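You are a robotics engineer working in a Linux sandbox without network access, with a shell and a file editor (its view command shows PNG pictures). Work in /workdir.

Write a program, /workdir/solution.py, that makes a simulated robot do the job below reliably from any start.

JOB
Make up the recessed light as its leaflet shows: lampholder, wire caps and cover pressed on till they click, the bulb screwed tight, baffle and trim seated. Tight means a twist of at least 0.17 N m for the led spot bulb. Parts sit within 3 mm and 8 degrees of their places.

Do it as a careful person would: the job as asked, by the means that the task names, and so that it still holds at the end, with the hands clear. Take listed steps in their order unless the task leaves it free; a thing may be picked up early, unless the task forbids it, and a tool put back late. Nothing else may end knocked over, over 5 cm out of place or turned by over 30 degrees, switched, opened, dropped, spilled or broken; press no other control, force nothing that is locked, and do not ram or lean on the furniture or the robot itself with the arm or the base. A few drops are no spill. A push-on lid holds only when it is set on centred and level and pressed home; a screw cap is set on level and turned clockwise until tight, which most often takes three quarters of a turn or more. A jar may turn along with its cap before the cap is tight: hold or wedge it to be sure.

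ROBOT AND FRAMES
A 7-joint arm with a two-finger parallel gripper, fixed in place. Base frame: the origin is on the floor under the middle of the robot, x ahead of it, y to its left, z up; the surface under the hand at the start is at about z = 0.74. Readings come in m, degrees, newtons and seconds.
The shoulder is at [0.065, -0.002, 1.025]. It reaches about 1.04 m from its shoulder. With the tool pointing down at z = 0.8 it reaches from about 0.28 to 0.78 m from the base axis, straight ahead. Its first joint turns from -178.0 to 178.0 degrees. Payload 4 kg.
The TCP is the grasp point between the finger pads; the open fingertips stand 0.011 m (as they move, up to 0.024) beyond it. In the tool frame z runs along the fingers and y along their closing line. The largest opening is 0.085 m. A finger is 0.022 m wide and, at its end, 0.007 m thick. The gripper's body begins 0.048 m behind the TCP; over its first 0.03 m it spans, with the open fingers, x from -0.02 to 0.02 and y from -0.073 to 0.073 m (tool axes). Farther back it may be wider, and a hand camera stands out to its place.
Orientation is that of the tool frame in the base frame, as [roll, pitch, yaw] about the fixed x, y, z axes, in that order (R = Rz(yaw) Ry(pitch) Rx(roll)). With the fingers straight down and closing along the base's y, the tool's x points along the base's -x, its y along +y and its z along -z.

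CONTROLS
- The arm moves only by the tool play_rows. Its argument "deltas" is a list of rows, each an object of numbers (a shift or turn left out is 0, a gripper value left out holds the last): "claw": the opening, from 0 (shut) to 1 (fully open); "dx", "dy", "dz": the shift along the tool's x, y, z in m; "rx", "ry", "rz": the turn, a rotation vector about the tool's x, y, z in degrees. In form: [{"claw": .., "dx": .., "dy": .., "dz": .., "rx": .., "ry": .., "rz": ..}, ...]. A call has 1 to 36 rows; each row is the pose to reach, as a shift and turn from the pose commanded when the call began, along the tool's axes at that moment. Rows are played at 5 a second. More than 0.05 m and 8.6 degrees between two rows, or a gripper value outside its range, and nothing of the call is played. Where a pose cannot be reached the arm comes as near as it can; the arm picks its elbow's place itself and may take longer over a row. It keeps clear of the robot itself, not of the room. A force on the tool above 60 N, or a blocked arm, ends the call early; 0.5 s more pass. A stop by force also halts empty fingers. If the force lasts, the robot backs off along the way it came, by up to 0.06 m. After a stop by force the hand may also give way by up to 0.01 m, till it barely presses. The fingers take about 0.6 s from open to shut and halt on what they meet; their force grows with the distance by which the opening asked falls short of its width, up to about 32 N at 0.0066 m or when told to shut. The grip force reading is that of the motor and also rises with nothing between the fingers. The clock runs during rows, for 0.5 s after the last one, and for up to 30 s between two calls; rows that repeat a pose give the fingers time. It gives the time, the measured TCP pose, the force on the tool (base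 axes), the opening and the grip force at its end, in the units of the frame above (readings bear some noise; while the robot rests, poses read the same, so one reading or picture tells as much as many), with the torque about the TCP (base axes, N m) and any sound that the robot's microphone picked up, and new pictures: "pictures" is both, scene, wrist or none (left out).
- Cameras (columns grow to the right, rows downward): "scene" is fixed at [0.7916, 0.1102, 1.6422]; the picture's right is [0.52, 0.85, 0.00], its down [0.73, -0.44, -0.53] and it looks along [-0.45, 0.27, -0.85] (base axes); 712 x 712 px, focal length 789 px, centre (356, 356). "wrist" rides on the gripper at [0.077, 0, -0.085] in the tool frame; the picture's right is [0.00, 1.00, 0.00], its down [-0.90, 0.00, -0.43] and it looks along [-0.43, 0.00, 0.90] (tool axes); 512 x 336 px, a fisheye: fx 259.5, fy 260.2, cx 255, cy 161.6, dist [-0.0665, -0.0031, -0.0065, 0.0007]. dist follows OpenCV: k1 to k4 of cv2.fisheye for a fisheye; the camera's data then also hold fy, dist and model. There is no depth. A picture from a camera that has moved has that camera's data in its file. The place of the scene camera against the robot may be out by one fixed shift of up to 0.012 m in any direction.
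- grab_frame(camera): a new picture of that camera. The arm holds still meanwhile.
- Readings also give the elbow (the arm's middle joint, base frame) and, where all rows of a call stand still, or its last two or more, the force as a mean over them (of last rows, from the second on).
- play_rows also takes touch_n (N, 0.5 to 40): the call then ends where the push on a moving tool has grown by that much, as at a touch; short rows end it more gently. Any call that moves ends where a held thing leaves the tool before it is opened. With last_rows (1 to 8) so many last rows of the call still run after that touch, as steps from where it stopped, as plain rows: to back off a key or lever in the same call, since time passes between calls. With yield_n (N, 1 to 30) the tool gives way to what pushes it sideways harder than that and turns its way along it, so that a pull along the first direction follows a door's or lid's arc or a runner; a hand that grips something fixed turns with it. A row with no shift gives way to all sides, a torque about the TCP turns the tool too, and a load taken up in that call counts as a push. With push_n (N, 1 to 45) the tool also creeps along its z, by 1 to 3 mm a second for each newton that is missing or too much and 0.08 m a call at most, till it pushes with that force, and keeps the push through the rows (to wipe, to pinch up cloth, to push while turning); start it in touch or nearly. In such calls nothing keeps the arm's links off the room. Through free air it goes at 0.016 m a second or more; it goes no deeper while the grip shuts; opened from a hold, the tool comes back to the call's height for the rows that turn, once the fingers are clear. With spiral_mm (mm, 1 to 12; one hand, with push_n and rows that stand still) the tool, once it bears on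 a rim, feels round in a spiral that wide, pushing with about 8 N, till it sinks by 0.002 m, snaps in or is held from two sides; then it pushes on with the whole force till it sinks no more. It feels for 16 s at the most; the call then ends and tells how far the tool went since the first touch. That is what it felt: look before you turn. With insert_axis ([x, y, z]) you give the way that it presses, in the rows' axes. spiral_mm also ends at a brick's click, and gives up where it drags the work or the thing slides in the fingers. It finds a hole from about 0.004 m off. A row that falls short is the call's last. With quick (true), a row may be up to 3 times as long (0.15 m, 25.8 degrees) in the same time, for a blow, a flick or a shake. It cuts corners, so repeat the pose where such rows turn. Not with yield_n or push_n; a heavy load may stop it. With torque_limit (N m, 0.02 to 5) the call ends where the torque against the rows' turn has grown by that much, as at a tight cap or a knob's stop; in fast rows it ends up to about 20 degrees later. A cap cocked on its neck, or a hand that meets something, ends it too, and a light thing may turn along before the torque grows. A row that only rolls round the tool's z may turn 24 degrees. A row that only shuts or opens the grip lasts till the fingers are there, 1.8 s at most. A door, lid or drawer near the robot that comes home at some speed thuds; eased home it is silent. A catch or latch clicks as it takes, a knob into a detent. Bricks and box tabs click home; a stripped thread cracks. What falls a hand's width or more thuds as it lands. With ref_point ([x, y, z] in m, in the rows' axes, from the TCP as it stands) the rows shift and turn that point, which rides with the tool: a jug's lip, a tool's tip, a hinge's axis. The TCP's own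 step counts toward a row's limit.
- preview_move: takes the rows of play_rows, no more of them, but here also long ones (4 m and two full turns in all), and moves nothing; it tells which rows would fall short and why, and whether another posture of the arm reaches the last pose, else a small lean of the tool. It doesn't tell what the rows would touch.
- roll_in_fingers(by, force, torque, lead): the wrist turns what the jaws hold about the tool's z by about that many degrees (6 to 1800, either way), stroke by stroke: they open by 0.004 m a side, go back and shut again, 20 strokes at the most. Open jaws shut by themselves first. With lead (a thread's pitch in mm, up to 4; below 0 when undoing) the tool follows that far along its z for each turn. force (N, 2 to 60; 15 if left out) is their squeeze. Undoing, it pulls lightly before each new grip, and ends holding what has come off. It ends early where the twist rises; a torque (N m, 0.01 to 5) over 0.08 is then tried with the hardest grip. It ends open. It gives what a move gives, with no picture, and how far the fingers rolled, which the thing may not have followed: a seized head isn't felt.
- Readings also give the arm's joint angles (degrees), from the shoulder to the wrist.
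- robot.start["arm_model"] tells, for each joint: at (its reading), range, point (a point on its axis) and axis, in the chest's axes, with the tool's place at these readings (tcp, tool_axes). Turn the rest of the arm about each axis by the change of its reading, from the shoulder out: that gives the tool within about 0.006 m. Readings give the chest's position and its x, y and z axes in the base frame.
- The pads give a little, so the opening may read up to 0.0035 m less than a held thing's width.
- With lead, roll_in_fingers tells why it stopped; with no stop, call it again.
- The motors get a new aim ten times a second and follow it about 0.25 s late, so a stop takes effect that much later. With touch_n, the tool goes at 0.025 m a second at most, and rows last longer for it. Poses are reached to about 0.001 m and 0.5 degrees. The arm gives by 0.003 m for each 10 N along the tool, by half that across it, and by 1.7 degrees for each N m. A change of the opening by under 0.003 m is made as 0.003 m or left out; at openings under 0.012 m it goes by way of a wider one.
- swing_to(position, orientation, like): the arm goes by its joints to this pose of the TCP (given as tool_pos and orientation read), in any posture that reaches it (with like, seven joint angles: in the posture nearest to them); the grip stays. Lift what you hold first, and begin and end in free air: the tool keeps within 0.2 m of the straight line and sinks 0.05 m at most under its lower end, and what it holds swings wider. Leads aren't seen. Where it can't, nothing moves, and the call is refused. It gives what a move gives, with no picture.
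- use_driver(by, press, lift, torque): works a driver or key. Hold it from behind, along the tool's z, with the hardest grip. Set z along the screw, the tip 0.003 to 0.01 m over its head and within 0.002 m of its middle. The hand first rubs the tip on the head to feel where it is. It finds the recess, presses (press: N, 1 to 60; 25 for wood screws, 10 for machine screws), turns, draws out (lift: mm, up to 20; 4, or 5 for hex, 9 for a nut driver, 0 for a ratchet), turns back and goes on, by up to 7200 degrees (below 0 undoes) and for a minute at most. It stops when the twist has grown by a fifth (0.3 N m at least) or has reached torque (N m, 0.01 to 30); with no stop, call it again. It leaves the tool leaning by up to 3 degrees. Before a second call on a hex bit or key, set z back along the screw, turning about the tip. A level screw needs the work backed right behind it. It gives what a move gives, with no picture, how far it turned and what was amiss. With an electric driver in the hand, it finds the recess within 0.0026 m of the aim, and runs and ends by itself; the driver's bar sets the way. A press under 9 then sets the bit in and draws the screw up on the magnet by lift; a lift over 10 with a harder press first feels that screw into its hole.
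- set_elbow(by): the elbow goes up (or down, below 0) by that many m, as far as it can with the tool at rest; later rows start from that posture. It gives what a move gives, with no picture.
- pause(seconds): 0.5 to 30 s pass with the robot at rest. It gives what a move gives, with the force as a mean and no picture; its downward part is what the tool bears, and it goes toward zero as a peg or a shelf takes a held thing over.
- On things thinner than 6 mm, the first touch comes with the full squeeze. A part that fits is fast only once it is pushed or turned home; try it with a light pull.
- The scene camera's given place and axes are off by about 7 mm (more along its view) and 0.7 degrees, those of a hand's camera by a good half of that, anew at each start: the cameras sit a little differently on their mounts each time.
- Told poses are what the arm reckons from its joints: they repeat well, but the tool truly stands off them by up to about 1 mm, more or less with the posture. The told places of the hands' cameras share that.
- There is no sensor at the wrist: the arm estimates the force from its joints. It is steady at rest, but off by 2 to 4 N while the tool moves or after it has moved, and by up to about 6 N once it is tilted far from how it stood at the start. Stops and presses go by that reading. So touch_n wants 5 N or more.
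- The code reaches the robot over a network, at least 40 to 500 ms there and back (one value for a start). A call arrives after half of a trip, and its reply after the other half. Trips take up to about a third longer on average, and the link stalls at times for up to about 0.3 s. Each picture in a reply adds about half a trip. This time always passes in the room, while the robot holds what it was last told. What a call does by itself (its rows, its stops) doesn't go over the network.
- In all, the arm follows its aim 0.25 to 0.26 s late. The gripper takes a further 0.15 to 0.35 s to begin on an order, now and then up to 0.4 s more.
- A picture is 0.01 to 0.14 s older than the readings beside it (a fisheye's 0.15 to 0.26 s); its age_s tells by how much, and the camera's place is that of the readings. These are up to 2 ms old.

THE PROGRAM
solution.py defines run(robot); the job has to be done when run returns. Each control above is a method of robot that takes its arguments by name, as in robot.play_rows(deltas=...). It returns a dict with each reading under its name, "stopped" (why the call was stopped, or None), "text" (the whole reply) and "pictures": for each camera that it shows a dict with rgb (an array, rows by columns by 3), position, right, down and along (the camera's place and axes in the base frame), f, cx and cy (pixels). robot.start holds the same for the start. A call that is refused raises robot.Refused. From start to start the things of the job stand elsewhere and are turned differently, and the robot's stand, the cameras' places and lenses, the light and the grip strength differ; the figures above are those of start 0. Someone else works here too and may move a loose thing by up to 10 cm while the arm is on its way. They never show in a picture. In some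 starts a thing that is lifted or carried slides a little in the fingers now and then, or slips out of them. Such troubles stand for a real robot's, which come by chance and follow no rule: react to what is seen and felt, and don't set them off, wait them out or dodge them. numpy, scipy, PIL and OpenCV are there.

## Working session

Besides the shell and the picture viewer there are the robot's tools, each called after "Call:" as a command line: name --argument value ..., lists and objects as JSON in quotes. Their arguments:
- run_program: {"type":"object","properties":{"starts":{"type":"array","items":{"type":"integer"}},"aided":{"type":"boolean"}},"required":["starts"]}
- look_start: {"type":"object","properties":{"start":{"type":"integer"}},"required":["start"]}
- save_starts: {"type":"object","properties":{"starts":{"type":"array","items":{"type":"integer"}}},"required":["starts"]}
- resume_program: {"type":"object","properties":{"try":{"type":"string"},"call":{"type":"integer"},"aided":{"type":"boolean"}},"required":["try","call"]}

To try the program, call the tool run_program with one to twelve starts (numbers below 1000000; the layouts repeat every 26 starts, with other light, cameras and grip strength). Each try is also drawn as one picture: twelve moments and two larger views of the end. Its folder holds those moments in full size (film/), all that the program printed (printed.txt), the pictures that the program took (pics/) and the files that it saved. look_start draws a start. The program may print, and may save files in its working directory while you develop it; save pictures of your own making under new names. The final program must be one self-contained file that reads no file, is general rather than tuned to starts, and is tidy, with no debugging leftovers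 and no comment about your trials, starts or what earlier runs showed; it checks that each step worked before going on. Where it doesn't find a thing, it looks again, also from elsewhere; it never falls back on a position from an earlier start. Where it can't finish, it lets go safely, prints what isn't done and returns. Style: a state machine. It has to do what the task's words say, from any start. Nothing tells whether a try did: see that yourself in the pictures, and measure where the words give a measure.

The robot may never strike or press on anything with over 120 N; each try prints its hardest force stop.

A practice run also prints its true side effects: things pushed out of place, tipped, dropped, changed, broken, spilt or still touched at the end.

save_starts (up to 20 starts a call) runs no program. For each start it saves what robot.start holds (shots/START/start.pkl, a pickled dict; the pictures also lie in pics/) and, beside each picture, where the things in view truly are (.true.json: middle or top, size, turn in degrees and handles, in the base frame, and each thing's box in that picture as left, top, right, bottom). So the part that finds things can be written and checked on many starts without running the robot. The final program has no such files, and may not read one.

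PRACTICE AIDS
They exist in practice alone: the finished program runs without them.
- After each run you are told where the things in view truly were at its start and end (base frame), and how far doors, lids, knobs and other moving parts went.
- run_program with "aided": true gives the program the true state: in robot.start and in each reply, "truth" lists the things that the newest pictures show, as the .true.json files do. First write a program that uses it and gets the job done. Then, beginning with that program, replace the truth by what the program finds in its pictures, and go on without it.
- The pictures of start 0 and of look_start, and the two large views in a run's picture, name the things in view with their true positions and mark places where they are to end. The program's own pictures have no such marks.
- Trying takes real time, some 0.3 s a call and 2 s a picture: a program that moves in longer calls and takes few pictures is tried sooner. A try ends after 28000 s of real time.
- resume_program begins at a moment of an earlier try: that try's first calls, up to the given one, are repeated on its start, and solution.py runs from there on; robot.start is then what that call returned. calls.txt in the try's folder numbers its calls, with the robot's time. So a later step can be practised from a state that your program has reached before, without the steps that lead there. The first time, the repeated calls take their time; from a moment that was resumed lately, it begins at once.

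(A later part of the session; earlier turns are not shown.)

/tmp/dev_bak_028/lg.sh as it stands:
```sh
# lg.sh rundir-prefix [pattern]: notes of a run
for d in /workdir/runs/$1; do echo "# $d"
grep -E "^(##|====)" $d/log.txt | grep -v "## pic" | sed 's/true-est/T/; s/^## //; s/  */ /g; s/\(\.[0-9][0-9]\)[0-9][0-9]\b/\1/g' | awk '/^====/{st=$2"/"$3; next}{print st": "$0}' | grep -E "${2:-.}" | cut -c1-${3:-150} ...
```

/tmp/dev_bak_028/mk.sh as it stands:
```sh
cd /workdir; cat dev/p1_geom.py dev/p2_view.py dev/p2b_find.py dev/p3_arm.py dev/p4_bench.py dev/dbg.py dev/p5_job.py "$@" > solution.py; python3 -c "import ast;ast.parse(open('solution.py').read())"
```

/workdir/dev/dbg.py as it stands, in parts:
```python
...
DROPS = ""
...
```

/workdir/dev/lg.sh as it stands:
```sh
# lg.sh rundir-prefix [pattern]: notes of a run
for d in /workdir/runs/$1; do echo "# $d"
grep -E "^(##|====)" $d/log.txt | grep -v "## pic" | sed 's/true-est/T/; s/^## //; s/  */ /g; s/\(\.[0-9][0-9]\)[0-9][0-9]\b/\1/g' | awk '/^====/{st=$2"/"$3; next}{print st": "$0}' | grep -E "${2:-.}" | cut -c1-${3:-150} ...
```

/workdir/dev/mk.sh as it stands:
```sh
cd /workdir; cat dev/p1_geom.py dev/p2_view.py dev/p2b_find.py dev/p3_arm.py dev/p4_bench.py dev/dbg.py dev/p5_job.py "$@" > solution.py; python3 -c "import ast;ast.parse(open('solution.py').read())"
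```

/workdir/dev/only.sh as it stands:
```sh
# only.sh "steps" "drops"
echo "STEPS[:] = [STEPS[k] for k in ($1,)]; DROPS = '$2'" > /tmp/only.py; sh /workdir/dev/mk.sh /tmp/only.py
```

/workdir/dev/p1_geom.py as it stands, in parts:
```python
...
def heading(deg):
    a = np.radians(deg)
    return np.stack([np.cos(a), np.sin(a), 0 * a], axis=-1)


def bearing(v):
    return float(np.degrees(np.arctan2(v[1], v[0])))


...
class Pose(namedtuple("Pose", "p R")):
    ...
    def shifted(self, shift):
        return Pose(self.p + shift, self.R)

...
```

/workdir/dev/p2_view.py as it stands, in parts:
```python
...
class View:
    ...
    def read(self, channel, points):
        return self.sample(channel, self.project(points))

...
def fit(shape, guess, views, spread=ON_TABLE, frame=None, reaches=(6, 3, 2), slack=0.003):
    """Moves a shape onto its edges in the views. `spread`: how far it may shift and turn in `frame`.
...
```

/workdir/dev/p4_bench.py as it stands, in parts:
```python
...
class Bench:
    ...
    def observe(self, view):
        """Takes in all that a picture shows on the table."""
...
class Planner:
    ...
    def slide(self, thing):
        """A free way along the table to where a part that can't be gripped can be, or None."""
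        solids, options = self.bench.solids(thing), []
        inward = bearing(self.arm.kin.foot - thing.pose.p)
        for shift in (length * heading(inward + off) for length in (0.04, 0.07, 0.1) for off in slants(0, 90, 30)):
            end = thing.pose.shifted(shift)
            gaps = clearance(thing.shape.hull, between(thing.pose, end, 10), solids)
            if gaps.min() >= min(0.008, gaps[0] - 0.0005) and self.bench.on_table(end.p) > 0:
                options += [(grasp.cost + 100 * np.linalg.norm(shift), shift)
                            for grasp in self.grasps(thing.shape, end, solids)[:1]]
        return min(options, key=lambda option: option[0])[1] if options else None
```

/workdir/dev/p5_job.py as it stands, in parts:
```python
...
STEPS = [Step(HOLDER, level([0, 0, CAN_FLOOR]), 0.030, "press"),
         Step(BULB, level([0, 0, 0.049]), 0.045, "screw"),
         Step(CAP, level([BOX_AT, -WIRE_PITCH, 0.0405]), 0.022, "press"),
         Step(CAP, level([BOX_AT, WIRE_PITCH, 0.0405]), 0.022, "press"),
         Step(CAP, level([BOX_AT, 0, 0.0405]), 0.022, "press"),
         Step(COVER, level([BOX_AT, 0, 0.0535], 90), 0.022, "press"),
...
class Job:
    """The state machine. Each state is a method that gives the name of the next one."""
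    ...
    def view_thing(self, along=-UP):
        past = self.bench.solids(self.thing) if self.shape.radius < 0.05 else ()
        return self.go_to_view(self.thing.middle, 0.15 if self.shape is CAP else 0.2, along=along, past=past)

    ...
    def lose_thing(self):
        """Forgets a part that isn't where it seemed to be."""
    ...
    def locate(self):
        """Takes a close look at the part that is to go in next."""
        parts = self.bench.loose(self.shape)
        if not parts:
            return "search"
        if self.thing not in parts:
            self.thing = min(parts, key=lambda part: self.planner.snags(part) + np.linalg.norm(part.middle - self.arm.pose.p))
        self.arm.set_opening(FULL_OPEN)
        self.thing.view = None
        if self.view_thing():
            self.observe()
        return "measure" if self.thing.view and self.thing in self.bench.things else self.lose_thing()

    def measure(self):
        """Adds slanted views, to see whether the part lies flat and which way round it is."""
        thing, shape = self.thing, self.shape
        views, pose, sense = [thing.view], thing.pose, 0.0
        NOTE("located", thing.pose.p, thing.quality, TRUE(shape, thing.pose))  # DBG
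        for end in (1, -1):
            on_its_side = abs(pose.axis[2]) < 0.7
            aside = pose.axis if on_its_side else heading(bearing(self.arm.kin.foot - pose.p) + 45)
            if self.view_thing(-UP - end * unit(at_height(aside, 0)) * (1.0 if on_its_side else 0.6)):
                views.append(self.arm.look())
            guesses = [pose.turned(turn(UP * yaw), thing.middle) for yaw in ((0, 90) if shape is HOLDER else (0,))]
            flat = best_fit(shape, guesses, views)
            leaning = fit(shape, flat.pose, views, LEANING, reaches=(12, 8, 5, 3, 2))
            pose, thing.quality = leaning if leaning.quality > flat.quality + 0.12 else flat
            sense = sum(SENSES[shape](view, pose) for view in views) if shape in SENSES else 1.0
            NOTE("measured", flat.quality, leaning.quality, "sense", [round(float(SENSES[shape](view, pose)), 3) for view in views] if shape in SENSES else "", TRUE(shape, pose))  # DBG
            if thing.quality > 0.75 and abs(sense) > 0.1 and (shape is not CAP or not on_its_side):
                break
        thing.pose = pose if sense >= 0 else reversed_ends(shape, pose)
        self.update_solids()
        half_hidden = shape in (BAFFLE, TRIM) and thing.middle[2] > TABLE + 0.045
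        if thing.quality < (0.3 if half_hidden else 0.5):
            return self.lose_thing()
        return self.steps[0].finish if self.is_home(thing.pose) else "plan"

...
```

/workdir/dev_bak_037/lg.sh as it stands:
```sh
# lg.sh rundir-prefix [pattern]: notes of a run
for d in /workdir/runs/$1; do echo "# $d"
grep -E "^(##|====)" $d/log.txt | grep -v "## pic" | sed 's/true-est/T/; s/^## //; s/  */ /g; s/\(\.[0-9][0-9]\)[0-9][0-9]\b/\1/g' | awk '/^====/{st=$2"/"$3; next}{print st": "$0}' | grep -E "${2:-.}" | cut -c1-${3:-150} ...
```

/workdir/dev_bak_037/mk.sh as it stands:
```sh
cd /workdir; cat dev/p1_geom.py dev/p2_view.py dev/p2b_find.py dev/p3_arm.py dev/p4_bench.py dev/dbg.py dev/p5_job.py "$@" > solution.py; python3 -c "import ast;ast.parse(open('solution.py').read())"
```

Call:
run_program --starts '[130,131,132,133,134,135,136,137,138,139]' --aided true

```text
start 130: the program ran to its end; ended at 195 s after 93 calls; force stops 0; side effects: none; picture: runs/040_start130/film.png
truly, at the start (base frame, m): light baffle middle [0.198, 0.374, 0.758], turned -52.0 degrees; light trim ring middle [0.145, 0.576, 0.749], turned -8.0 degrees; porcelain lampholder middle [0.341, 0.632, 0.759], turned -124.0 degrees; led spot bulb middle [0.597, 0.422, 0.76], turned 10.0 degrees; push-on wire cap middle [0.544, 0.486, 0.747], turned -115.0 degrees; push-on wire cap middle [0.489, 0.387, 0.747], turned 100.0 degrees; push-on wire cap middle [0.632, 0.329, 0.747], turned 121.0 degrees; splice cover middle [0.633, 0.527, 0.745], turned -171.0 degrees
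truly, at the end (base frame, m): light baffle middle [0.198, 0.374, 0.758], turned -52.0 degrees; light trim ring middle [0.145, 0.576, 0.749], turned -8.0 degrees; porcelain lampholder middle [0.341, 0.632, 0.759], turned -124.0 degrees; led spot bulb middle [0.599, 0.415, 0.76], turned -41.0 degrees; push-on wire cap middle [0.489, 0.387, 0.747], turned 100.0 degrees; push-on wire cap middle [0.632, 0.329, 0.747], turned 121.0 degrees; splice cover middle [0.552, 0.512, 0.749], turned -178.0 degrees; recessed light leaflet middle [0.3, 0.816, 0.873], turned -2.0 degrees
Not done: cover - there is no way to take the cover

start 131: the program ran to its end; ended at 207 s after 89 calls; force stops 0; side effects: none; picture: runs/040_start131/film.png
truly, at the start (base frame, m): light baffle middle [0.187, 0.487, 0.758], turned -19.0 degrees; light trim ring middle [0.358, 0.634, 0.749], turned 44.0 degrees; porcelain lampholder middle [0.436, 0.187, 0.759], turned -154.0 degrees; led spot bulb middle [0.722, 0.179, 0.76], turned -114.0 degrees; push-on wire cap middle [0.566, 0.447, 0.747], turned 9.0 degrees; push-on wire cap middle [0.474, 0.108, 0.747], turned -159.0 degrees; push-on wire cap middle [0.548, 0.068, 0.747], turned 164.0 degrees; splice cover middle [0.63, 0.251, 0.745], turned -52.0 degrees
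truly, at the end (base frame, m): light baffle middle [0.187, 0.487, 0.758], turned -19.0 degrees; light trim ring middle [0.358, 0.634, 0.749], turned 44.0 degrees; porcelain lampholder middle [0.436, 0.187, 0.759], turned -154.0 degrees; led spot bulb middle [0.722, 0.179, 0.76], turned -114.0 degrees; push-on wire cap middle [0.566, 0.447, 0.747], turned 9.0 degrees; push-on wire cap middle [0.474, 0.108, 0.747], turned -159.0 degrees; push-on wire cap middle [0.548, 0.068, 0.747], turned 164.0 degrees; splice cover middle [0.529, 0.348, 0.799], turned 135.0 degrees; recessed light leaflet middle [0.726, 0.546, 0.873], turned -29.0 degrees
The light is made up.

start 132: the program ran to its end; ended at 169 s after 80 calls; force stops 0; side effects: none; picture: runs/040_start132/film.png
truly, at the start (base frame, m): light baffle middle [0.149, 0.545, 0.758], turned 163.0 degrees; light trim ring middle [0.272, 0.752, 0.749], turned 129.0 degrees; porcelain lampholder middle [0.253, 0.456, 0.759], turned -54.0 degrees; led spot bulb middle [0.612, 0.337, 0.76], turned 72.0 degrees; push-on wire cap middle [0.31, 0.417, 0.747], turned -164.0 degrees; push-on wire cap middle [0.417, 0.21, 0.747], turned -22.0 degrees; push-on wire cap middle [0.543, 0.416, 0.747], turned 139.0 degrees; splice cover middle [0.456, 0.367, 0.745], turned 163.0 degrees
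truly, at the end (base frame, m): light baffle middle [0.149, 0.545, 0.758], turned 163.0 degrees; light trim ring middle [0.272, 0.752, 0.749], turned 129.0 degrees; porcelain lampholder middle [0.253, 0.456, 0.759], turned -54.0 degrees; led spot bulb middle [0.612, 0.337, 0.76], turned 72.0 degrees; push-on wire cap middle [0.31, 0.417, 0.747], turned -164.0 degrees; push-on wire cap middle [0.417, 0.21, 0.747], turned -22.0 degrees; push-on wire cap middle [0.543, 0.416, 0.747], turned 139.0 degrees; splice cover middle [0.423, 0.454, 0.799], turned 135.0 degrees; recessed light leaflet middle [0.592, 0.737, 0.873], turned -47.0 degrees
The light is made up.

start 133: the program ran to its end; ended at 117 s after 61 calls; force stops 0; side effects: none; picture: runs/040_start133/film.png
truly, at the start (base frame, m): light baffle middle [0.208, 0.541, 0.758], turned 178.0 degrees; light trim ring middle [0.314, 0.719, 0.749], turned -52.0 degrees; porcelain lampholder middle [0.522, 0.336, 0.759], turned -89.0 degrees; led spot bulb middle [0.438, 0.268, 0.76], turned 32.0 degrees; push-on wire cap middle [0.671, 0.336, 0.747], turned 25.0 degrees; push-on wire cap middle [0.379, 0.351, 0.747], turned 154.0 degrees; push-on wire cap middle [0.492, 0.219, 0.747], turned -88.0 degrees; splice cover middle [0.755, 0.435, 0.745], turned -76.0 degrees
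truly, at the end (base frame, m): light baffle middle [0.208, 0.541, 0.758], turned 178.0 degrees; light trim ring middle [0.314, 0.719, 0.749], turned -52.0 degrees; porcelain lampholder middle [0.522, 0.336, 0.759], turned -89.0 degrees; led spot bulb middle [0.438, 0.268, 0.76], turned 32.0 degrees; push-on wire cap middle [0.671, 0.336, 0.747], turned 25.0 degrees; push-on wire cap middle [0.379, 0.351, 0.747], turned 154.0 degrees; push-on wire cap middle [0.492, 0.219, 0.747], turned -88.0 degrees; splice cover middle [0.494, 0.454, 0.799], turned -45.0 degrees; recessed light leaflet middle [0.586, 0.793, 0.873], turned -41.0 degrees
The light is made up.

start 134: the program ran to its end; ended at 146 s after 73 calls; force stops 0; side effects: none; picture: runs/040_start134/film.png
truly, at the start (base frame, m): light baffle middle [0.261, 0.47, 0.758], turned -88.0 degrees; light trim ring middle [0.371, 0.648, 0.749], turned 45.0 degrees; porcelain lampholder middle [0.432, 0.294, 0.759], turned 165.0 degrees; led spot bulb middle [0.453, 0.198, 0.76], turned 80.0 degrees; push-on wire cap middle [0.661, 0.156, 0.747], turned -179.0 degrees; push-on wire cap middle [0.59, 0.05, 0.747], turned -23.0 degrees; push-on wire cap middle [0.398, 0.24, 0.747], turned -90.0 degrees; splice cover middle [0.709, 0.271, 0.745], turned 57.0 degrees
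truly, at the end (base frame, m): light baffle middle [0.261, 0.47, 0.758], turned -88.0 degrees; light trim ring middle [0.371, 0.648, 0.749], turned 45.0 degrees; porcelain lampholder middle [0.432, 0.294, 0.759], turned 165.0 degrees; led spot bulb middle [0.453, 0.198, 0.76], turned 80.0 degrees; push-on wire cap middle [0.661, 0.156, 0.747], turned -179.0 degrees; push-on wire cap middle [0.59, 0.05, 0.747], turned -23.0 degrees; push-on wire cap middle [0.398, 0.24, 0.747], turned -90.0 degrees; splice cover middle [0.529, 0.348, 0.799], turned -45.0 degrees; recessed light leaflet middle [0.747, 0.551, 0.873], turned -54.0 degrees
The light is made up.

start 135: the program ran to its end; ended at 119 s after 50 calls; force stops 0; side effects: none; picture: runs/040_start135/film.png
truly, at the start (base frame, m): light baffle middle [0.184, 0.524, 0.758], turned 89.0 degrees; light trim ring middle [0.297, 0.7, 0.749], turned 142.0 degrees; porcelain lampholder middle [0.58, 0.477, 0.759], turned -11.0 degrees; led spot bulb middle [0.629, 0.089, 0.755], turned -42.0 degrees; push-on wire cap middle [0.481, 0.257, 0.747], turned -103.0 degrees; push-on wire cap middle [0.325, 0.335, 0.747], turned 145.0 degrees; push-on wire cap middle [0.423, 0.293, 0.747], turned -64.0 degrees; splice cover middle [0.778, 0.396, 0.745], turned 167.0 degrees
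truly, at the end (base frame, m): light baffle middle [0.184, 0.524, 0.758], turned 89.0 degrees; light trim ring middle [0.297, 0.7, 0.749], turned 142.0 degrees; porcelain lampholder middle [0.58, 0.477, 0.759], turned -11.0 degrees; led spot bulb middle [0.629, 0.089, 0.755], turned -42.0 degrees; push-on wire cap middle [0.481, 0.257, 0.747], turned -103.0 degrees; push-on wire cap middle [0.325, 0.335, 0.747], turned 145.0 degrees; push-on wire cap middle [0.423, 0.293, 0.747], turned -64.0 degrees; splice cover middle [0.494, 0.383, 0.799], turned 135.0 degrees; recessed light leaflet middle [0.611, 0.675, 0.873], turned -46.0 degrees
The light is made up.

start 136: the program ran to its end; ended at 273 s after 138 calls; force stops 0; side effects: none; picture: runs/040_start136/film.png
truly, at the start (base frame, m): light baffle middle [0.32, 0.488, 0.758], turned 178.0 degrees; light trim ring middle [0.554, 0.627, 0.749], turned -166.0 degrees; porcelain lampholder middle [0.569, 0.266, 0.759], turned -13.0 degrees; led spot bulb middle [0.284, 0.029, 0.76], turned 85.0 degrees; push-on wire cap middle [0.404, 0.204, 0.747], turned 41.0 degrees; push-on wire cap middle [0.283, 0.346, 0.747], turned -7.0 degrees; push-on wire cap middle [0.561, 0.371, 0.747], turned -59.0 degrees; splice cover middle [0.501, 0.094, 0.745], turned -28.0 degrees
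truly, at the end (base frame, m): light baffle middle [0.32, 0.488, 0.758], turned 178.0 degrees; light trim ring middle [0.554, 0.627, 0.749], turned -166.0 degrees; porcelain lampholder middle [0.569, 0.266, 0.759], turned -13.0 degrees; led spot bulb middle [0.284, 0.029, 0.76], turned 85.0 degrees; push-on wire cap middle [0.404, 0.204, 0.747], turned 41.0 degrees; push-on wire cap middle [0.283, 0.346, 0.747], turned -7.0 degrees; push-on wire cap middle [0.561, 0.371, 0.747], turned -59.0 degrees; splice cover middle [0.47, 0.272, 0.799], turned 90.0 degrees; recessed light leaflet middle [0.771, 0.413, 0.873], turned -93.0 degrees
The light is made up.

start 137: the program ran to its end; ended at 278 s after 142 calls; force stops 0; side effects: none; picture: runs/040_start137/film.png
truly, at the start (base frame, m): light baffle middle [0.504, 0.443, 0.758], turned 2.0 degrees; light trim ring middle [0.719, 0.403, 0.749], turned 108.0 degrees; porcelain lampholder middle [0.673, -0.023, 0.759], turned 25.0 degrees; led spot bulb middle [0.496, 0.218, 0.76], turned -21.0 degrees; push-on wire cap middle [0.714, 0.221, 0.747], turned 31.0 degrees; push-on wire cap middle [0.504, 0.075, 0.747], turned 65.0 degrees; push-on wire cap middle [0.442, -0.058, 0.747], turned 6.0 degrees; splice cover middle [0.554, -0.077, 0.745], turned -178.0 degrees
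truly, at the end (base frame, m): light baffle middle [0.504, 0.443, 0.758], turned 2.0 degrees; light trim ring middle [0.719, 0.403, 0.749], turned 108.0 degrees; porcelain lampholder middle [0.674, -0.023, 0.759], turned 25.0 degrees; led spot bulb middle [0.496, 0.218, 0.76], turned -21.0 degrees; push-on wire cap middle [0.714, 0.221, 0.747], turned 31.0 degrees; push-on wire cap middle [0.504, 0.075, 0.747], turned 65.0 degrees; push-on wire cap middle [0.442, -0.058, 0.747], turned 6.0 degrees; splice cover middle [0.62, 0.072, 0.799], turned -90.0 degrees; recessed light leaflet middle [0.918, 0.036, 0.873], turned -82.0 degrees
The light is made up.

start 138: the program ran to its end; ended at 181 s after 86 calls; force stops 0; side effects: none; picture: runs/040_start138/film.png
truly, at the start (base frame, m): light baffle middle [0.079, 0.568, 0.758], turned -114.0 degrees; light trim ring middle [0.215, 0.732, 0.749], turned -59.0 degrees; porcelain lampholder middle [0.543, 0.211, 0.759], turned 155.0 degrees; led spot bulb middle [0.287, 0.383, 0.76], turned -72.0 degrees; push-on wire cap middle [0.527, 0.447, 0.747], turned -155.0 degrees; push-on wire cap middle [0.351, 0.265, 0.747], turned -160.0 degrees; push-on wire cap middle [0.409, 0.258, 0.747], turned 174.0 degrees; splice cover middle [0.488, 0.337, 0.745], turned -2.0 degrees
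truly, at the end (base frame, m): light baffle middle [0.079, 0.568, 0.758], turned -114.0 degrees; light trim ring middle [0.215, 0.732, 0.749], turned -59.0 degrees; porcelain lampholder middle [0.543, 0.211, 0.759], turned 155.0 degrees; led spot bulb middle [0.287, 0.383, 0.76], turned -72.0 degrees; push-on wire cap middle [0.527, 0.447, 0.747], turned -155.0 degrees; push-on wire cap middle [0.351, 0.265, 0.747], turned -160.0 degrees; push-on wire cap middle [0.409, 0.258, 0.747], turned 174.0 degrees; splice cover middle [0.423, 0.454, 0.799], turned -45.0 degrees; recessed light leaflet middle [0.53, 0.762, 0.873], turned -49.0 degrees
The light is made up.

start 139: the program ran to its end; ended at 204 s after 103 calls; force stops 0; side effects: none; picture: runs/040_start139/film.png
truly, at the start (base frame, m): light baffle middle [0.081, 0.595, 0.758], turned 157.0 degrees; light trim ring middle [0.232, 0.762, 0.749], turned -43.0 degrees; porcelain lampholder middle [0.552, 0.228, 0.759], turned -16.0 degrees; led spot bulb middle [0.187, 0.513, 0.76], turned 121.0 degrees; push-on wire cap middle [0.266, 0.348, 0.747], turned -165.0 degrees; push-on wire cap middle [0.539, 0.461, 0.747], turned 28.0 degrees; push-on wire cap middle [0.465, 0.542, 0.747], turned -43.0 degrees; splice cover middle [0.425, 0.282, 0.745], turned 143.0 degrees
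truly, at the end (base frame, m): light baffle middle [0.081, 0.595, 0.758], turned 157.0 degrees; light trim ring middle [0.232, 0.762, 0.749], turned -43.0 degrees; porcelain lampholder middle [0.552, 0.228, 0.759], turned -16.0 degrees; led spot bulb middle [0.187, 0.513, 0.76], turned 121.0 degrees; push-on wire cap middle [0.266, 0.348, 0.747], turned -165.0 degrees; push-on wire cap middle [0.539, 0.461, 0.747], turned 28.0 degrees; push-on wire cap middle [0.465, 0.542, 0.747], turned -43.0 degrees; splice cover middle [0.423, 0.454, 0.799], turned -44.0 degrees; recessed light leaflet middle [0.608, 0.711, 0.873], turned -52.0 degrees
The light is made up.
```

```bash
cd /workdir; sh dev/lg.sh "040*" "!!" 170; grep -c leant runs/040*/log.txt | tr '\n' ' '; sh dev/lg.sh "040_start130" . 190 | tail -32
```

```text
# /workdir/runs/040_start130
cover/carry: !! FAULT test drop at [0.187 0. 0.079]
cover/examine: !! examined 0.75 [ 0.19 -0.00 0.00] T [-0.2 -0.3 1.1] tilt 3/4.0 dyaw 90
cover/drag: !! FAULT there is no way to take the cover
cover/drag: !! FAULT there is no way to take the cover
cover/drag: !! FAULT there is no way to take the cover
cover/drag: !! FAULT there is no way to take the cover
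cover/drag: !! FAULT there is no way to take the cover
cover/drag: !! FAULT there is no way to take the cover
cover/drag: !! FAULT there is no way to take the cover
cover/drag: !! FAULT there is no way to take the cover
# /workdir/runs/040_start131
cover/carry: !! FAULT test drop at [0.154 0.001 0.08 ]
cover/examine: !! examined 0.95 [ 0.25 -0.01 0.00] T [-1.1 0.5 1.3] tilt 180/177.6 dyaw -90
# /workdir/runs/040_start132
cover/carry: !! FAULT test drop at [ 0.166 -0.02 0.081]
cover/examine: !! examined 0.84 [ 0.19 -0.02 0.00] T [-0.4 0.3 -0.1] tilt 0/1.4 dyaw 90
# /workdir/runs/040_start133
cover/carry: !! FAULT test drop at [0.213 0.075 0.077]
cover/examine: !! examined 0.97 [0.21 0.07 0.00] T [-0.4 0.5 0.5] tilt 0/0.8 dyaw -90
# /workdir/runs/040_start134
cover/carry: !! FAULT test drop at [0.211 0.001 0.08 ]
cover/examine: !! examined 0.94 [ 0.21 -0.00 0.00] T [ 2.1 0.7 -1.6] tilt 0/0.9 dyaw -90
cover/insert: !! spiral 8.58
# /workdir/runs/040_start135
cover/insert: !! spiral 8.75
# /workdir/runs/040_start136
cover/carry: !! FAULT test drop at [0.162 0. 0.08 ]
cover/examine: !! examined 0.86 [0.21 0.02 0.00] T [-1. 1.7 1.8] tilt 180/178.0 dyaw -90
cover/carry: !! FAULT a move was stopped: stopped in row 4: the held thing left the tool; the commanded pose is now the measured one
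cover/examine: !! examined 0.94 [0.21 0.02 0.002 ] no truth
# /workdir/runs/040_start137
cover/carry: !! FAULT test drop at [ 0.174 -0.008 0.079]
cover/examine: !! examined 0.89 [ 0.21 -0.07 0.00] T [0.9 1.4 3.7] tilt 180/177.9 dyaw -90
cover/locate: !! not where it was 0.76 [ 0.61 -0.12 0.74] T [ 0.7 -2.5 -0.5] tilt 180/180.0 dyaw -90
cover/examine: !! examined 0.49 [ 0.11 -0.00 0.05] T [ 6.9 -203.8 -52.3] tilt 180/22.3 dyaw -10
cover/measure: !! not where it was 0.36 [0.61 0.07 0.79] T [ 5.1 -202.9 -52.3] tilt 180/157.7 dyaw 170
cover/locate: !! not where it was 1.00 [ 0.62 -0.12 0.74] T [-2.7 0.3 -0.5] tilt 180/180.0 dyaw 90
cover/examine: !! examined 0.81 [0.31 0.00 0.00] T [-0.2 -1.8 1.9] tilt 180/179.3 dyaw 90
# /workdir/runs/040_start138
cover/carry: !! FAULT test drop at [ 0.175 -0.02 0.08 ]
cover/examine: !! examined 0.99 [ 0.237 -0.001 0.00] T [-0.1 0.3 1.5] tilt 180/178.5 dyaw -90
# /workdir/runs/040_start139
cover/carry: !! FAULT test drop at [ 0.171 -0.001 0.08 ]
cover/examine: !! examined 0.90 [0.23 0.00 0.00] T [-0.1 -0.1 1.7] tilt 180/178.6 dyaw 90
runs/040_start130/log.txt:0 runs/040_start131/log.txt:0 runs/040_start132/log.txt:0 runs/040_start133/log.txt:0 runs/040_start134/log.txt:0 runs/040_start135/log.txt:0 runs/040_start136/log.txt:0 runs/040_start137/log.txt:0 runs/040_start138/log.txt:0 runs/040_start139/log.txt:0 cover/pick: grip q 0.67 moved [ 0. 0.17 -1.24] 0.00 T [-0.3 -0. 0.5] tilt 0/0.1 dyaw -90
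cover/carry: way 10 0.08
cover/carry: !! FAULT test drop at [0.187 0. 0.079]
cover/examine: !! examined 0.75 [ 0.19 -0.00 0.00] T [-0.2 -0.3 1.1] tilt 3/4.0 dyaw 90
cover/measure: located [0.55 0.51 0.74] 0.75 T [-0.2 -0.3 1.1] tilt 3/4.0 dyaw 90
cover/measure: measured 0.74 0.75 sense [0.733, 0.733] T [-0.1 -0.6 1.1] tilt 3/4.0 dyaw 90
cover/measure: measured 0.79 0.80 sense [0.756, 0.711, 0.733] T [ 0.2 -0.4 1.1] tilt 3/4.0 dyaw 90
cover/drag: !! FAULT there is no way to take the cover
cover/measure: located [0.55 0.51 0.74 ] 0.81 T [ 0.4 -0.5 3.5] tilt 3/0.0 dyaw 90
cover/measure: measured 0.60 0.80 sense [0.711, 0.689] T [ 0.4 -0.3 -0. ] tilt 3/4.1 dyaw 90
cover/drag: !! FAULT there is no way to take the cover
cover/measure: located [0.55 0.51 0.74 ] 0.67 T [-0.4 -0.5 3.5] tilt 3/0.0 dyaw 89
cover/measure: measured 0.56 0.75 sense [0.733, 0.711] T [-0. -0.3 0.2] tilt 3/4.1 dyaw 90
cover/measure: measured 0.78 0.78 sense [0.689, 0.711, 0.711] T [ 0.1 -0.3 0.2] tilt 3/4.1 dyaw 90
cover/drag: !! FAULT there is no way to take the cover
cover/measure: located [0.55 0.51 0.74 ] 0.82 T [ 0.4 -0.6 3.5] tilt 3/0.0 dyaw 90
cover/measure: measured 0.61 0.81 sense [0.711, 0.689] T [ 0.2 -0.3 0.3] tilt 3/3.9 dyaw 90
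cover/drag: !! FAULT there is no way to take the cover
cover/measure: located [0.55 0.51 0.74 ] 0.67 T [-0.1 -0.8 3.5] tilt 3/0.0 dyaw 89
cover/measure: measured 0.56 0.76 sense [0.711, 0.667] T [ 0.2 -0.5 -0.4] tilt 3/4.2 dyaw 90
cover/drag: !! FAULT there is no way to take the cover
cover/measure: located [0.55 0.51 0.74 ] 0.67 T [ 0.1 -0.7 3.5] tilt 3/0.0 dyaw 89
cover/measure: measured 0.61 0.73 sense [0.733, 0.6] T [-0.2 -0.8 3.5] tilt 3/0.0 dyaw 89
cover/measure: measured 0.62 0.79 sense [0.733, 0.689, 0.733] T [ 0.3 -0.3 0.3] tilt 3/4.0 dyaw 90
cover/drag: !! FAULT there is no way to take the cover
cover/measure: located [0.55 0.51 0.74 ] 0.79 T [ 0.1 -0.2 3.5] tilt 3/0.0 dyaw 90
cover/measure: measured 0.59 0.79 sense [0.733, 0.667] T [ 0.2 -0. -0.6] tilt 3/4.3 dyaw 90
cover/drag: !! FAULT there is no way to take the cover
cover/measure: located [0.552 0.51 0.74 ] 0.66 T [ 0. -0.6 3.5] tilt 3/0.0 dyaw 89
cover/measure: measured 0.56 0.74 sense [0.711, 0.711] T [ 0.3 -0.3 -0. ] tilt 3/4.1 dyaw 90
cover/measure: measured 0.79 0.78 sense [0.689, 0.689, 0.711] T [ 0.6 -0.3 -0. ] tilt 3/4.1 dyaw 90
cover/drag: !! FAULT there is no way to take the cover
```

View /workdir/runs/040_start130/film.png

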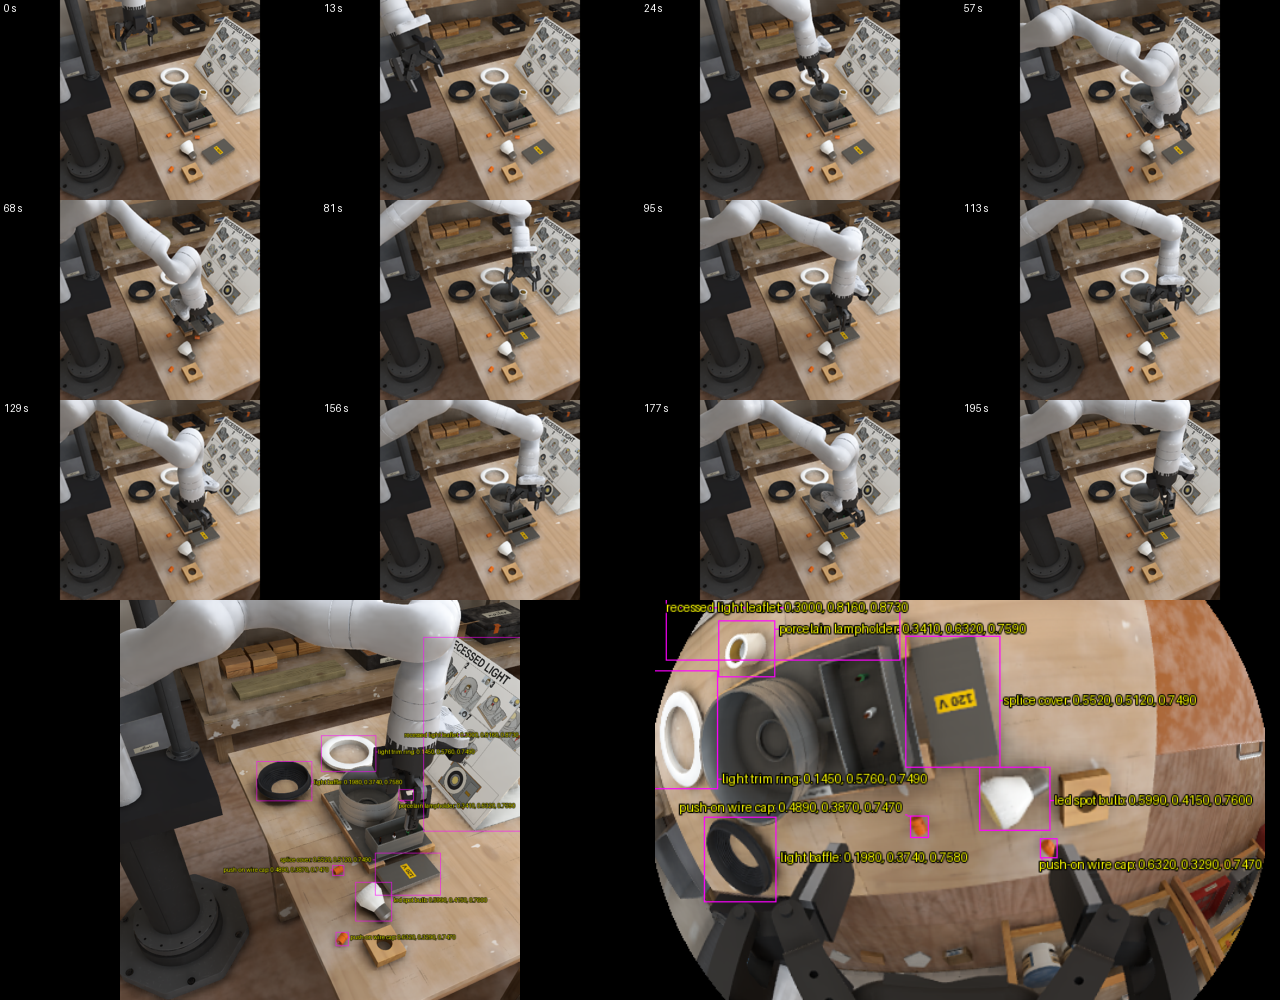

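```bash
cd /workdir; sh dev/lg.sh "040_start137" . 170 | tail -42 | head -30; ls runs/040_start137/*.pkl | xargs -n1 basename | tr '\n' ' '; sh dev/lg.sh "040_start136" . 170 | tail -32 | head -20; cat dev/show.py; grep -n "" runs/040_start130/calls.txt | sed -n 30,50p | cut -c1-120
```

```text
cover/measure: measured 0.76 0.79 sense [0.2, 0.2, 0.2] T [0.5 0.2 3.7] tilt 180/177.9 dyaw -90
cover/plan: move False 220.63 5.89 tool [ 0.55 -0.03 0.76] [-0.44 0.23 -0.86] w 0.06 0.00 0.00 to [ 0.61 -0.12 0.751 ] [ 0. 0. -1.]
cover/pick: pre q 0.60 [-0.09 1.64 0. ] T [ 0.6 -1.5 3.7] tilt 180/177.9 dyaw -90
cover/pick: grip q 0.56 moved [ 0. -0.28 -2.97] 0.00 T [ 0.7 -1.3 4.7] tilt 180/178.0 dyaw -90
cover/carry: way 8 0.01
cover/carry: grip q 0.62 moved [-0. 0.65 -1.47] 0.00 T [-0. -1.8 4.5] tilt 178/179.7 dyaw -90
cover/carry: swung q 0.87 0.00 2.55
cover/carry: swung q 0.87 0.00 2.55
cover/carry: slid 1.6 mm 0.0 deg T [ 0.6 -1.9 3. ] tilt 178/179.7 dyaw -90
cover/carry: way 2 0.01
cover/carry: grip q 0.73 moved [ 0. 0.38 -0.05] 0.00 T [ 0.3 -1.8 2.9] tilt 178/179.8 dyaw -90
cover/set_down: landed -1.83
cover/locate: !! not where it was 0.76 [ 0.61 -0.12 0.74] T [ 0.7 -2.5 -0.5] tilt 180/180.0 dyaw -90
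cover/examine: !! examined 0.49 [ 0.11 -0.00 0.05] T [ 6.9 -203.8 -52.3] tilt 180/22.3 dyaw -10
cover/measure: located [0.61 0.07 0.79] 0.49 T [ 6.9 -203.8 -52.3] tilt 180/22.3 dyaw -10
cover/measure: measured 0.41 0.40 sense [-0.2, -0.2] T [ 6.7 -202.9 -52.3] tilt 180/22.3 dyaw -10
cover/measure: measured 0.36 0.32 sense [-0.2, -0.2, -0.2] T [ 5.1 -202.9 -52.3] tilt 180/22.3 dyaw -10
cover/measure: !! not where it was 0.36 [0.61 0.07 0.79] T [ 5.1 -202.9 -52.3] tilt 180/157.7 dyaw 170
cover/examine: examined 0.40 [0.11 0.006 0.05] T [ -5.5 -204.3 -47.8] tilt 180/24.7 dyaw -10
cover/locate: !! not where it was 1.00 [ 0.62 -0.12 0.74] T [-2.7 0.3 -0.5] tilt 180/180.0 dyaw 90
cover/examine: !! examined 0.81 [0.31 0.00 0.00] T [-0.2 -1.8 1.9] tilt 180/179.3 dyaw 90
cover/measure: located [ 0.62 -0.12 0.74] 0.81 T [-0.2 -1.8 1.9] tilt 180/179.3 dyaw 90
cover/measure: measured 0.92 0.93 sense [0.2, 0.2] T [-1. -2.1 1.9] tilt 180/179.3 dyaw 90
cover/plan: move False 113.15 0.29 tool [ 0.61 -0.172 0.75] [ 0.14 0.85 -0.50] w 0.06 0.00 0.00 to [ 0.62 -0.11 0.79] [-0.16 -0.93 0.309 ]
cover/pick: pre q 0.89 [-0.24 -0.67 0. ] T [-0.8 -1.4 1.9] tilt 180/179.3 dyaw 91
cover/pick: grip q 0.93 moved [-0. -0.341 -2.25] 0.00 T [-0.4 -1. 2.8] tilt 180/179.2 dyaw 90
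cover/carry: way 16 0.02
cover/carry: grip q 0.87 moved [ 0. -0.13 -0.27 ] 0.00 T [0.8 2.9 1.4] tilt 72/71.7 dyaw 91
cover/set_down: landed -0.87
cover/measure: located [ 0.61 -0.092 0.74 ] 0.98 T [-0.2 -1. -0.5] tilt 0/0.0 dyaw -90
v001_cover_survey.pkl v002_cover_survey.pkl v003_cover_survey.pkl v004_cover_calibrate.pkl v005_cover_calibrate.pkl v006_cover_calibrate.pkl v007_cover_calibrate.pkl v008_cover_locate.pkl v009_cover_measure.pkl v010_cover_pick.pkl v011_cover_pick.pkl v012_cover_examine.pkl v013_cover_examine.pkl v014_cover_examine.pkl v015_cover_measure.pkl v016_cover_measure.pkl v017_cover_pick.pkl v018_cover_pick.pkl v019_cover_carry.pkl v020_cover_carry.pkl v021_cover_locate.pkl v022_cover_examine.pkl v023_cover_examine.pkl v024_cover_examine.pkl v025_cover_measure.pkl v026_cover_measure.pkl v027_cover_examine.pkl v028_cover_examine.pkl v029_cover_examine.pkl v030_cover_search.pkl v031_cover_search.pkl v032_cover_search.pkl v033_cover_search.pkl v034_cover_locate.pkl v035_cover_examine.pkl v036_cover_examine.pkl v037_cover_examine.pkl v038_cover_measure.pkl v039_cover_pick.pkl v040_cover_pick.pkl v041_cover_carry.pkl v042_cover_locate.pkl v043_cover_measure.pkl v044_cover_pick.pkl v045_cover_pick.pkl v046_cover_carry.pkl cover/carry: way 9 0.01
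cover/carry: grip q 0.70 moved [ 0. -0.40 -1.98] 0.00 T [-0.4 0.5 -0.1] tilt 179/179.9 dyaw -90
cover/carry: slid 2.0 mm 0.0 deg T [-0.8 0.5 -2.1] tilt 179/179.9 dyaw -90
cover/carry: way 2 0.01
cover/carry: grip q 0.67 moved [ 0. -0.11 0.61] 0.00 T [-1.3 0.9 -2.2] tilt 179/179.9 dyaw -90
cover/carry: swung q 0.84 0.00 1.12
cover/carry: swung q 0.84 0.00 1.12
cover/set_down: landed 2.18
cover/measure: located [0.50 0.10 0.751 ] 0.85 no truth
cover/measure: measured 0.64 0.83 sense [0.2, 0.2] no truth
cover/plan: move False 86.94 2.46 tool [0.49 0.05 0.75] [ 0.08 0.75 -0.64] w 0.06 0.00 0.00 to [0.49 0.10 0.79] [ 0.72 -0.61 0.309 ]
cover/pick: route [0, 3, 1]
cover/pick: pre q 0.96 [-0.99 -0.80 0. ] no truth
cover/pick: grip q 0.47 moved [ 0. -0.79 -1.34] 0.00 T [-1.4 1.6 4.2] tilt 180/177.0 dyaw 92
cover/carry: way 24 0.01
cover/carry: grip q 0.50 moved [-0. -0.82 -0.096] 0.00 T [-3.6 0.1 -1.2] tilt 71/72.9 dyaw 92
cover/carry: swung q 0.94 0.00 4.83
cover/carry: swung q 0.94 0.00 4.83
cover/set_down: landed 2.60
cover/measure: located [0.45 0.13 0.74 ] 1.00 T [ 0.5 0.8 -0.5] tilt 0/0.0 dyaw -90
import sys; sys.path.insert(0,'/workdir/dev')
from lib import *
# show.py cols scale half run/start:n,n ...  : draws held/target part
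SH={s.name.split()[-1]:s for s in FINDERS}
cols=int(sys.argv[1]); sc=float(sys.argv[2]); half=int(sys.argv[3]); ims=[]
for a in sys.argv[4:]:
  r,ns=a.split(':'); r,s=r.split('/'); run=f'/workdir/runs/{int(r):03d}_start{s}'
  for n in ns.split(','):
    f=glob.glob(f'{run}/v{int(n):03d}_*.pkl')[0]; v=loadv(f); d=v.d; sh=SH.get(v.name.split('_')[1])
    pose=v.tool@Pose(*d['grip']) if d['grip'] else Pose(*d['thing']) if d['thing'] else None
    im=draw(v,[(sh,pose)] if pose and sh and not os.environ.get('BARE') else [],sc,0.8,(pose(sh.middle),half) if half and pose else None)
    cv2.putText(im,f'{r}/{s} '+v.name[:-4],(3,14),0,0.45,(255,255,0),1); ims.append(im)
while len(ims)%cols: ims.append(ims[0]*0)
cv2.imwrite('/tmp/m.png',np.vstack([np.hstack(ims[k:k+cols]) for k in range(0,len(ims),cols)]))
30:30 68.9 s play_rows
31:31 70.6 s play_rows
32:32 71.9 s play_rows
33:33 74.9 s play_rows
34:34 75.1 s grab_frame
35:35 77.9 s play_rows
36:36 78.1 s grab_frame
37:37 81.4 s play_rows
38:38 81.6 s grab_frame
39:39 89.6 s play_rows
40:40 89.7 s grab_frame
41:41 95.3 s play_rows
42:42 95.5 s grab_frame
43:43 97.6 s play_rows
44:44 98.4 s play_rows
45:45 100.1 s play_rows
46:46 100.3 s grab_frame
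47:47 106.6 s play_rows
48:48 106.7 s grab_frame
49:49 108.8 s play_rows
50:50 109.7 s play_rows
```

```bash
cd /workdir; python3 - <<'E'
p='dev/p4_bench.py'; s=open(p).read()
old=s[s.index("        inward = bearing(self.arm.kin.foot - thing.pose.p)\n        for shift in"):s.index("            end = thing.pose.shifted(shift)")]
s=s.replace(old,'''        ways = heading(bearing(self.bench.housing.R[:, 0]) + np.arange(0, 360, 30))
        for shift in (length * way for length in (0.03, 0.05, 0.07, 0.1) for way in ways):
''')
open(p,'w').write(s)
p='dev/p5_job.py'; s=open(p).read()
old=s[s.index("        self.thing.view = None\n        if self.view_thing():"):s.index("    def measure(self):")]
s=s.replace(old,'''        thing = self.thing
        thing.view = None
        if self.view_thing():
            view = self.observe()
            there = fit(self.shape, thing.pose, [view], reaches=(10, 6, 3, 2))
            if thing.view is None and there.quality > 0.8:
                thing.pose, thing.view = there.pose, view
        return "measure" if thing.view and thing in self.bench.things else self.lose_thing()

''')
open(p,'w').write(s)
E
sh dev/only.sh 5 ""; sed -n 24,34p runs/040_start130/calls.txt | tr '\n' ';'
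```

```text
24 58.4 s grab_frame;25 59.8 s play_rows;26 62.5 s play_rows;27 64.6 s play_rows;28 64.7 s grab_frame;29 67.7 s play_rows;30 68.9 s play_rows;31 70.6 s play_rows;32 71.9 s play_rows;33 74.9 s play_rows;34 75.1 s grab_frame;
```

Call:
resume_program --try "040_start130" --call 33 --aided true

```text
start 130: the program crashed; ended at 75 s after 0 calls; force stops 0; side effects: none; picture: runs/041_start130/film.png
truly, at the start (base frame, m): light baffle middle [0.198, 0.374, 0.758], turned -52.0 degrees; light trim ring middle [0.145, 0.576, 0.749], turned -8.0 degrees; porcelain lampholder middle [0.341, 0.632, 0.759], turned -124.0 degrees; led spot bulb middle [0.597, 0.422, 0.76], turned 10.0 degrees; push-on wire cap middle [0.544, 0.486, 0.747], turned -115.0 degrees; push-on wire cap middle [0.489, 0.387, 0.747], turned 100.0 degrees; push-on wire cap middle [0.632, 0.329, 0.747], turned 121.0 degrees; splice cover middle [0.633, 0.527, 0.745], turned -171.0 degrees
truly, at the end (base frame, m): light baffle middle [0.198, 0.374, 0.758], turned -52.0 degrees; light trim ring middle [0.145, 0.576, 0.749], turned -8.0 degrees; porcelain lampholder middle [0.341, 0.632, 0.759], turned -124.0 degrees; led spot bulb middle [0.599, 0.415, 0.76], turned -41.0 degrees; push-on wire cap middle [0.489, 0.387, 0.747], turned 100.0 degrees; push-on wire cap middle [0.632, 0.329, 0.747], turned 121.0 degrees; splice cover middle [0.552, 0.512, 0.749], turned -178.0 degrees; recessed light leaflet middle [0.3, 0.816, 0.873], turned -2.0 degrees
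Traceback (most recent call last):
  File "solution.py", line 2074, in run
    Job(robot).run()
    ~~~~~~~~~~~~~~^^
  File "solution.py", line 1587, in run
    state = getattr(self, state)()
  File "solution.py", line 1735, in survey
    arm, scene = self.arm, self.robot.start["pictures"]["scene"]
                           ~~~~~~~~~~~~~~~~~~~~~~~~~~~~^^^^^^^^^
KeyError: 'scene'
```

```bash
cd /workdir; cat > dev/only.sh <<'E'
# only.sh "steps" "drops"
cat > /tmp/only.py <<F
STEPS[:] = [STEPS[k] for k in ($1,)]; DROPS = '$2'
def run(robot):
    if "scene" not in robot.start["pictures"]:
        robot.start["pictures"]["scene"] = robot.grab_frame(camera="scene")["pictures"]["scene"]
    Job(robot).run()
F
sh /workdir/dev/mk.sh /tmp/only.py
E
sh dev/only.sh 5 ""
```

```text
(no output)
```

Call:
resume_program --try "040_start130" --call 33 --aided true

```text
start 130: the program ran to its end; ended at 192 s after 60 calls; force stops 0; side effects: none; picture: runs/042_start130/film.png
truly, at the start (base frame, m): light baffle middle [0.198, 0.374, 0.758], turned -52.0 degrees; light trim ring middle [0.145, 0.576, 0.749], turned -8.0 degrees; porcelain lampholder middle [0.341, 0.632, 0.759], turned -124.0 degrees; led spot bulb middle [0.597, 0.422, 0.76], turned 10.0 degrees; push-on wire cap middle [0.544, 0.486, 0.747], turned -115.0 degrees; push-on wire cap middle [0.489, 0.387, 0.747], turned 100.0 degrees; push-on wire cap middle [0.632, 0.329, 0.747], turned 121.0 degrees; splice cover middle [0.633, 0.527, 0.745], turned -171.0 degrees
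truly, at the end (base frame, m): light baffle middle [0.198, 0.374, 0.758], turned -52.0 degrees; light trim ring middle [0.145, 0.576, 0.749], turned -8.0 degrees; porcelain lampholder middle [0.341, 0.632, 0.759], turned -124.0 degrees; led spot bulb middle [0.599, 0.415, 0.76], turned -41.0 degrees; push-on wire cap middle [0.571, 0.482, 0.747], turned -13.0 degrees; push-on wire cap middle [0.489, 0.387, 0.747], turned 100.0 degrees; push-on wire cap middle [0.632, 0.329, 0.747], turned 121.0 degrees; splice cover middle [0.478, 0.52, 0.799], turned -180.0 degrees; recessed light leaflet middle [0.3, 0.816, 0.873], turned -2.0 degrees
The light is made up.
```

```bash
cd /workdir; d=runs/042_start130; n=$(grep -n "==== cover drag" $d/log.txt | head -1 | cut -d: -f1); sed -n "$((n-3)),$((n+20))p" $d/log.txt | cut -c1-200; sh dev/only.sh 2 cap
```

```text
## pic v009_cover_measure.pkl
## measured 0.6146 0.8125 sense [0.756, 0.711] true-est [ 0.2 -0.3  0.4] tilt 3/4.0 dyaw 90
==== cover plan
==== cover drag
t: 128.4 | p: [0.5522 0.5126 0.823] | o: [179.9 0.3 -15.1] | force: [-0.1 -1.4 0.1] | torque: [0.27 -0.07 -0.11] | width: 0.0851 | q: [45.4 71.5 -3.3 23.4 2.9 85.4 -61.8]
t: 130.1 | p: [0.5524 0.5125 0.8234] | o: [179.9 0.3 -15.1] | force: [-0.4 -0.6 -0.3] | torque: [0.12 -0.12 -0.09] | width: 0.0 | q: [45.4 71.5 -3.3 23.4 2.9 85.4 -61.8]
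t: 132.5 | p: [0.5516 0.5137 0.7858] | o: [-179.7 -0.2 -15.1] | force: [0.1 0.2 0.9] | torque: [0.02 0.0 -0.07] | width: 0.0 | q: [45.5 72.1 -3.1 28.8 3.1 78.8 -62.2]
t: 134.6 | p: [0.5524 0.5126 0.7774] | o: [-180.0 0.3 -15.2] | force: [0.1 -0.5 4.2] | torque: [0.16 -0.04 -0.02] | width: 0.0 | q: [45.3 73.3 -3.2 27.6 2.9 79.2 -61.9]
t: 136.1 | p: [0.5526 0.5127 0.7773] | o: [-179.9 0.2 -15.1] | force: [-1.0 -1.6 7.8] | torque: [0.1 0.01 0.0] | width: 0.0 | q: [45.3 73.3 -3.2 27.8 2.8 79.0 -61.9]
## proud -0.7784 0
t: 138.2 | p: [0.587 0.5105 0.7775] | o: [-179.8 -0.3 -15.2] | force: [-0.6 -1.6 6.9] | torque: [0.01 0.02 0.06] | width: 0.0 | q: [44.0 84.1 -2.4 2.7 2.5 93.0 -59.3] | out of reach approached as far 
t: 140.2 | p: [0.5841 0.5107 0.7981] | o: [-179.7 -0.1 -15.1] | force: [-0.2 0.8 0.9] | torque: [0.01 -0.12 -0.06] | width: 0.0 | q: [44.2 82.7 7.4 1.7 -7.5 95.3 -59.1] | out of reach approached as fa
t: 142.1 | p: [0.5855 0.5091 0.8224] | o: [-179.4 -0.6 -15.1] | force: [0.1 -0.2 0.2] | torque: [0.1 -0.02 -0.07] | width: 0.0 | q: [44.3 80.6 16.2 1.9 -15.9 96.8 -58.9]
==== cover locate
t: 143.8 | p: [0.5856 0.5086 0.8228] | o: [-179.4 -0.4 -15.1] | force: [-0.3 0.3 0.0] | torque: [0.03 -0.01 -0.17] | width: 0.0848 | q: [44.2 80.8 16.0 1.3 -15.9 97.2 -58.9]
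t: 145.5 | p: [0.5475 0.5338 0.8481] | o: [179.6 -12.0 -19.9] | force: [-0.6 1.5 -0.6] | torque: [-0.17 -0.17 -0.07] | width: 0.0848 | q: [57.1 68.1 22.0 28.5 -9.1 81.0 -68.1]
## pic v010_cover_locate.pkl
==== cover measure
## located [0.5855 0.5107 0.74  ] 0.6979 true-est [ 0.5 -0.7  3.5] tilt 6/0.0 dyaw 90
t: 148.9 | p: [0.5847 0.518 0.8629] | o: [179.6 15.0 -80.2] | force: [-1.2 0.4 1.1] | torque: [-0.05 -0.09 -0.17] | width: 0.0848 | q: [42.5 65.8 15.2 31.0 -28.0 78.3 -112.7]
## pic v011_cover_measure.pkl
## measured 0.7240 0.8750 sense [0.711, 0.756] true-est [ 0.6 -0.6  0.9] tilt 6/5.8 dyaw 90
==== cover plan
## move True 29.7142 21.4945 tool [0.5889 0.4773 0.766 ] [-0.1066  0.1593 -0.9815] w 0.0600 0.0080 0.0050 to [0.4782 0.5203 0.7935] [0. 0. 1.]
```

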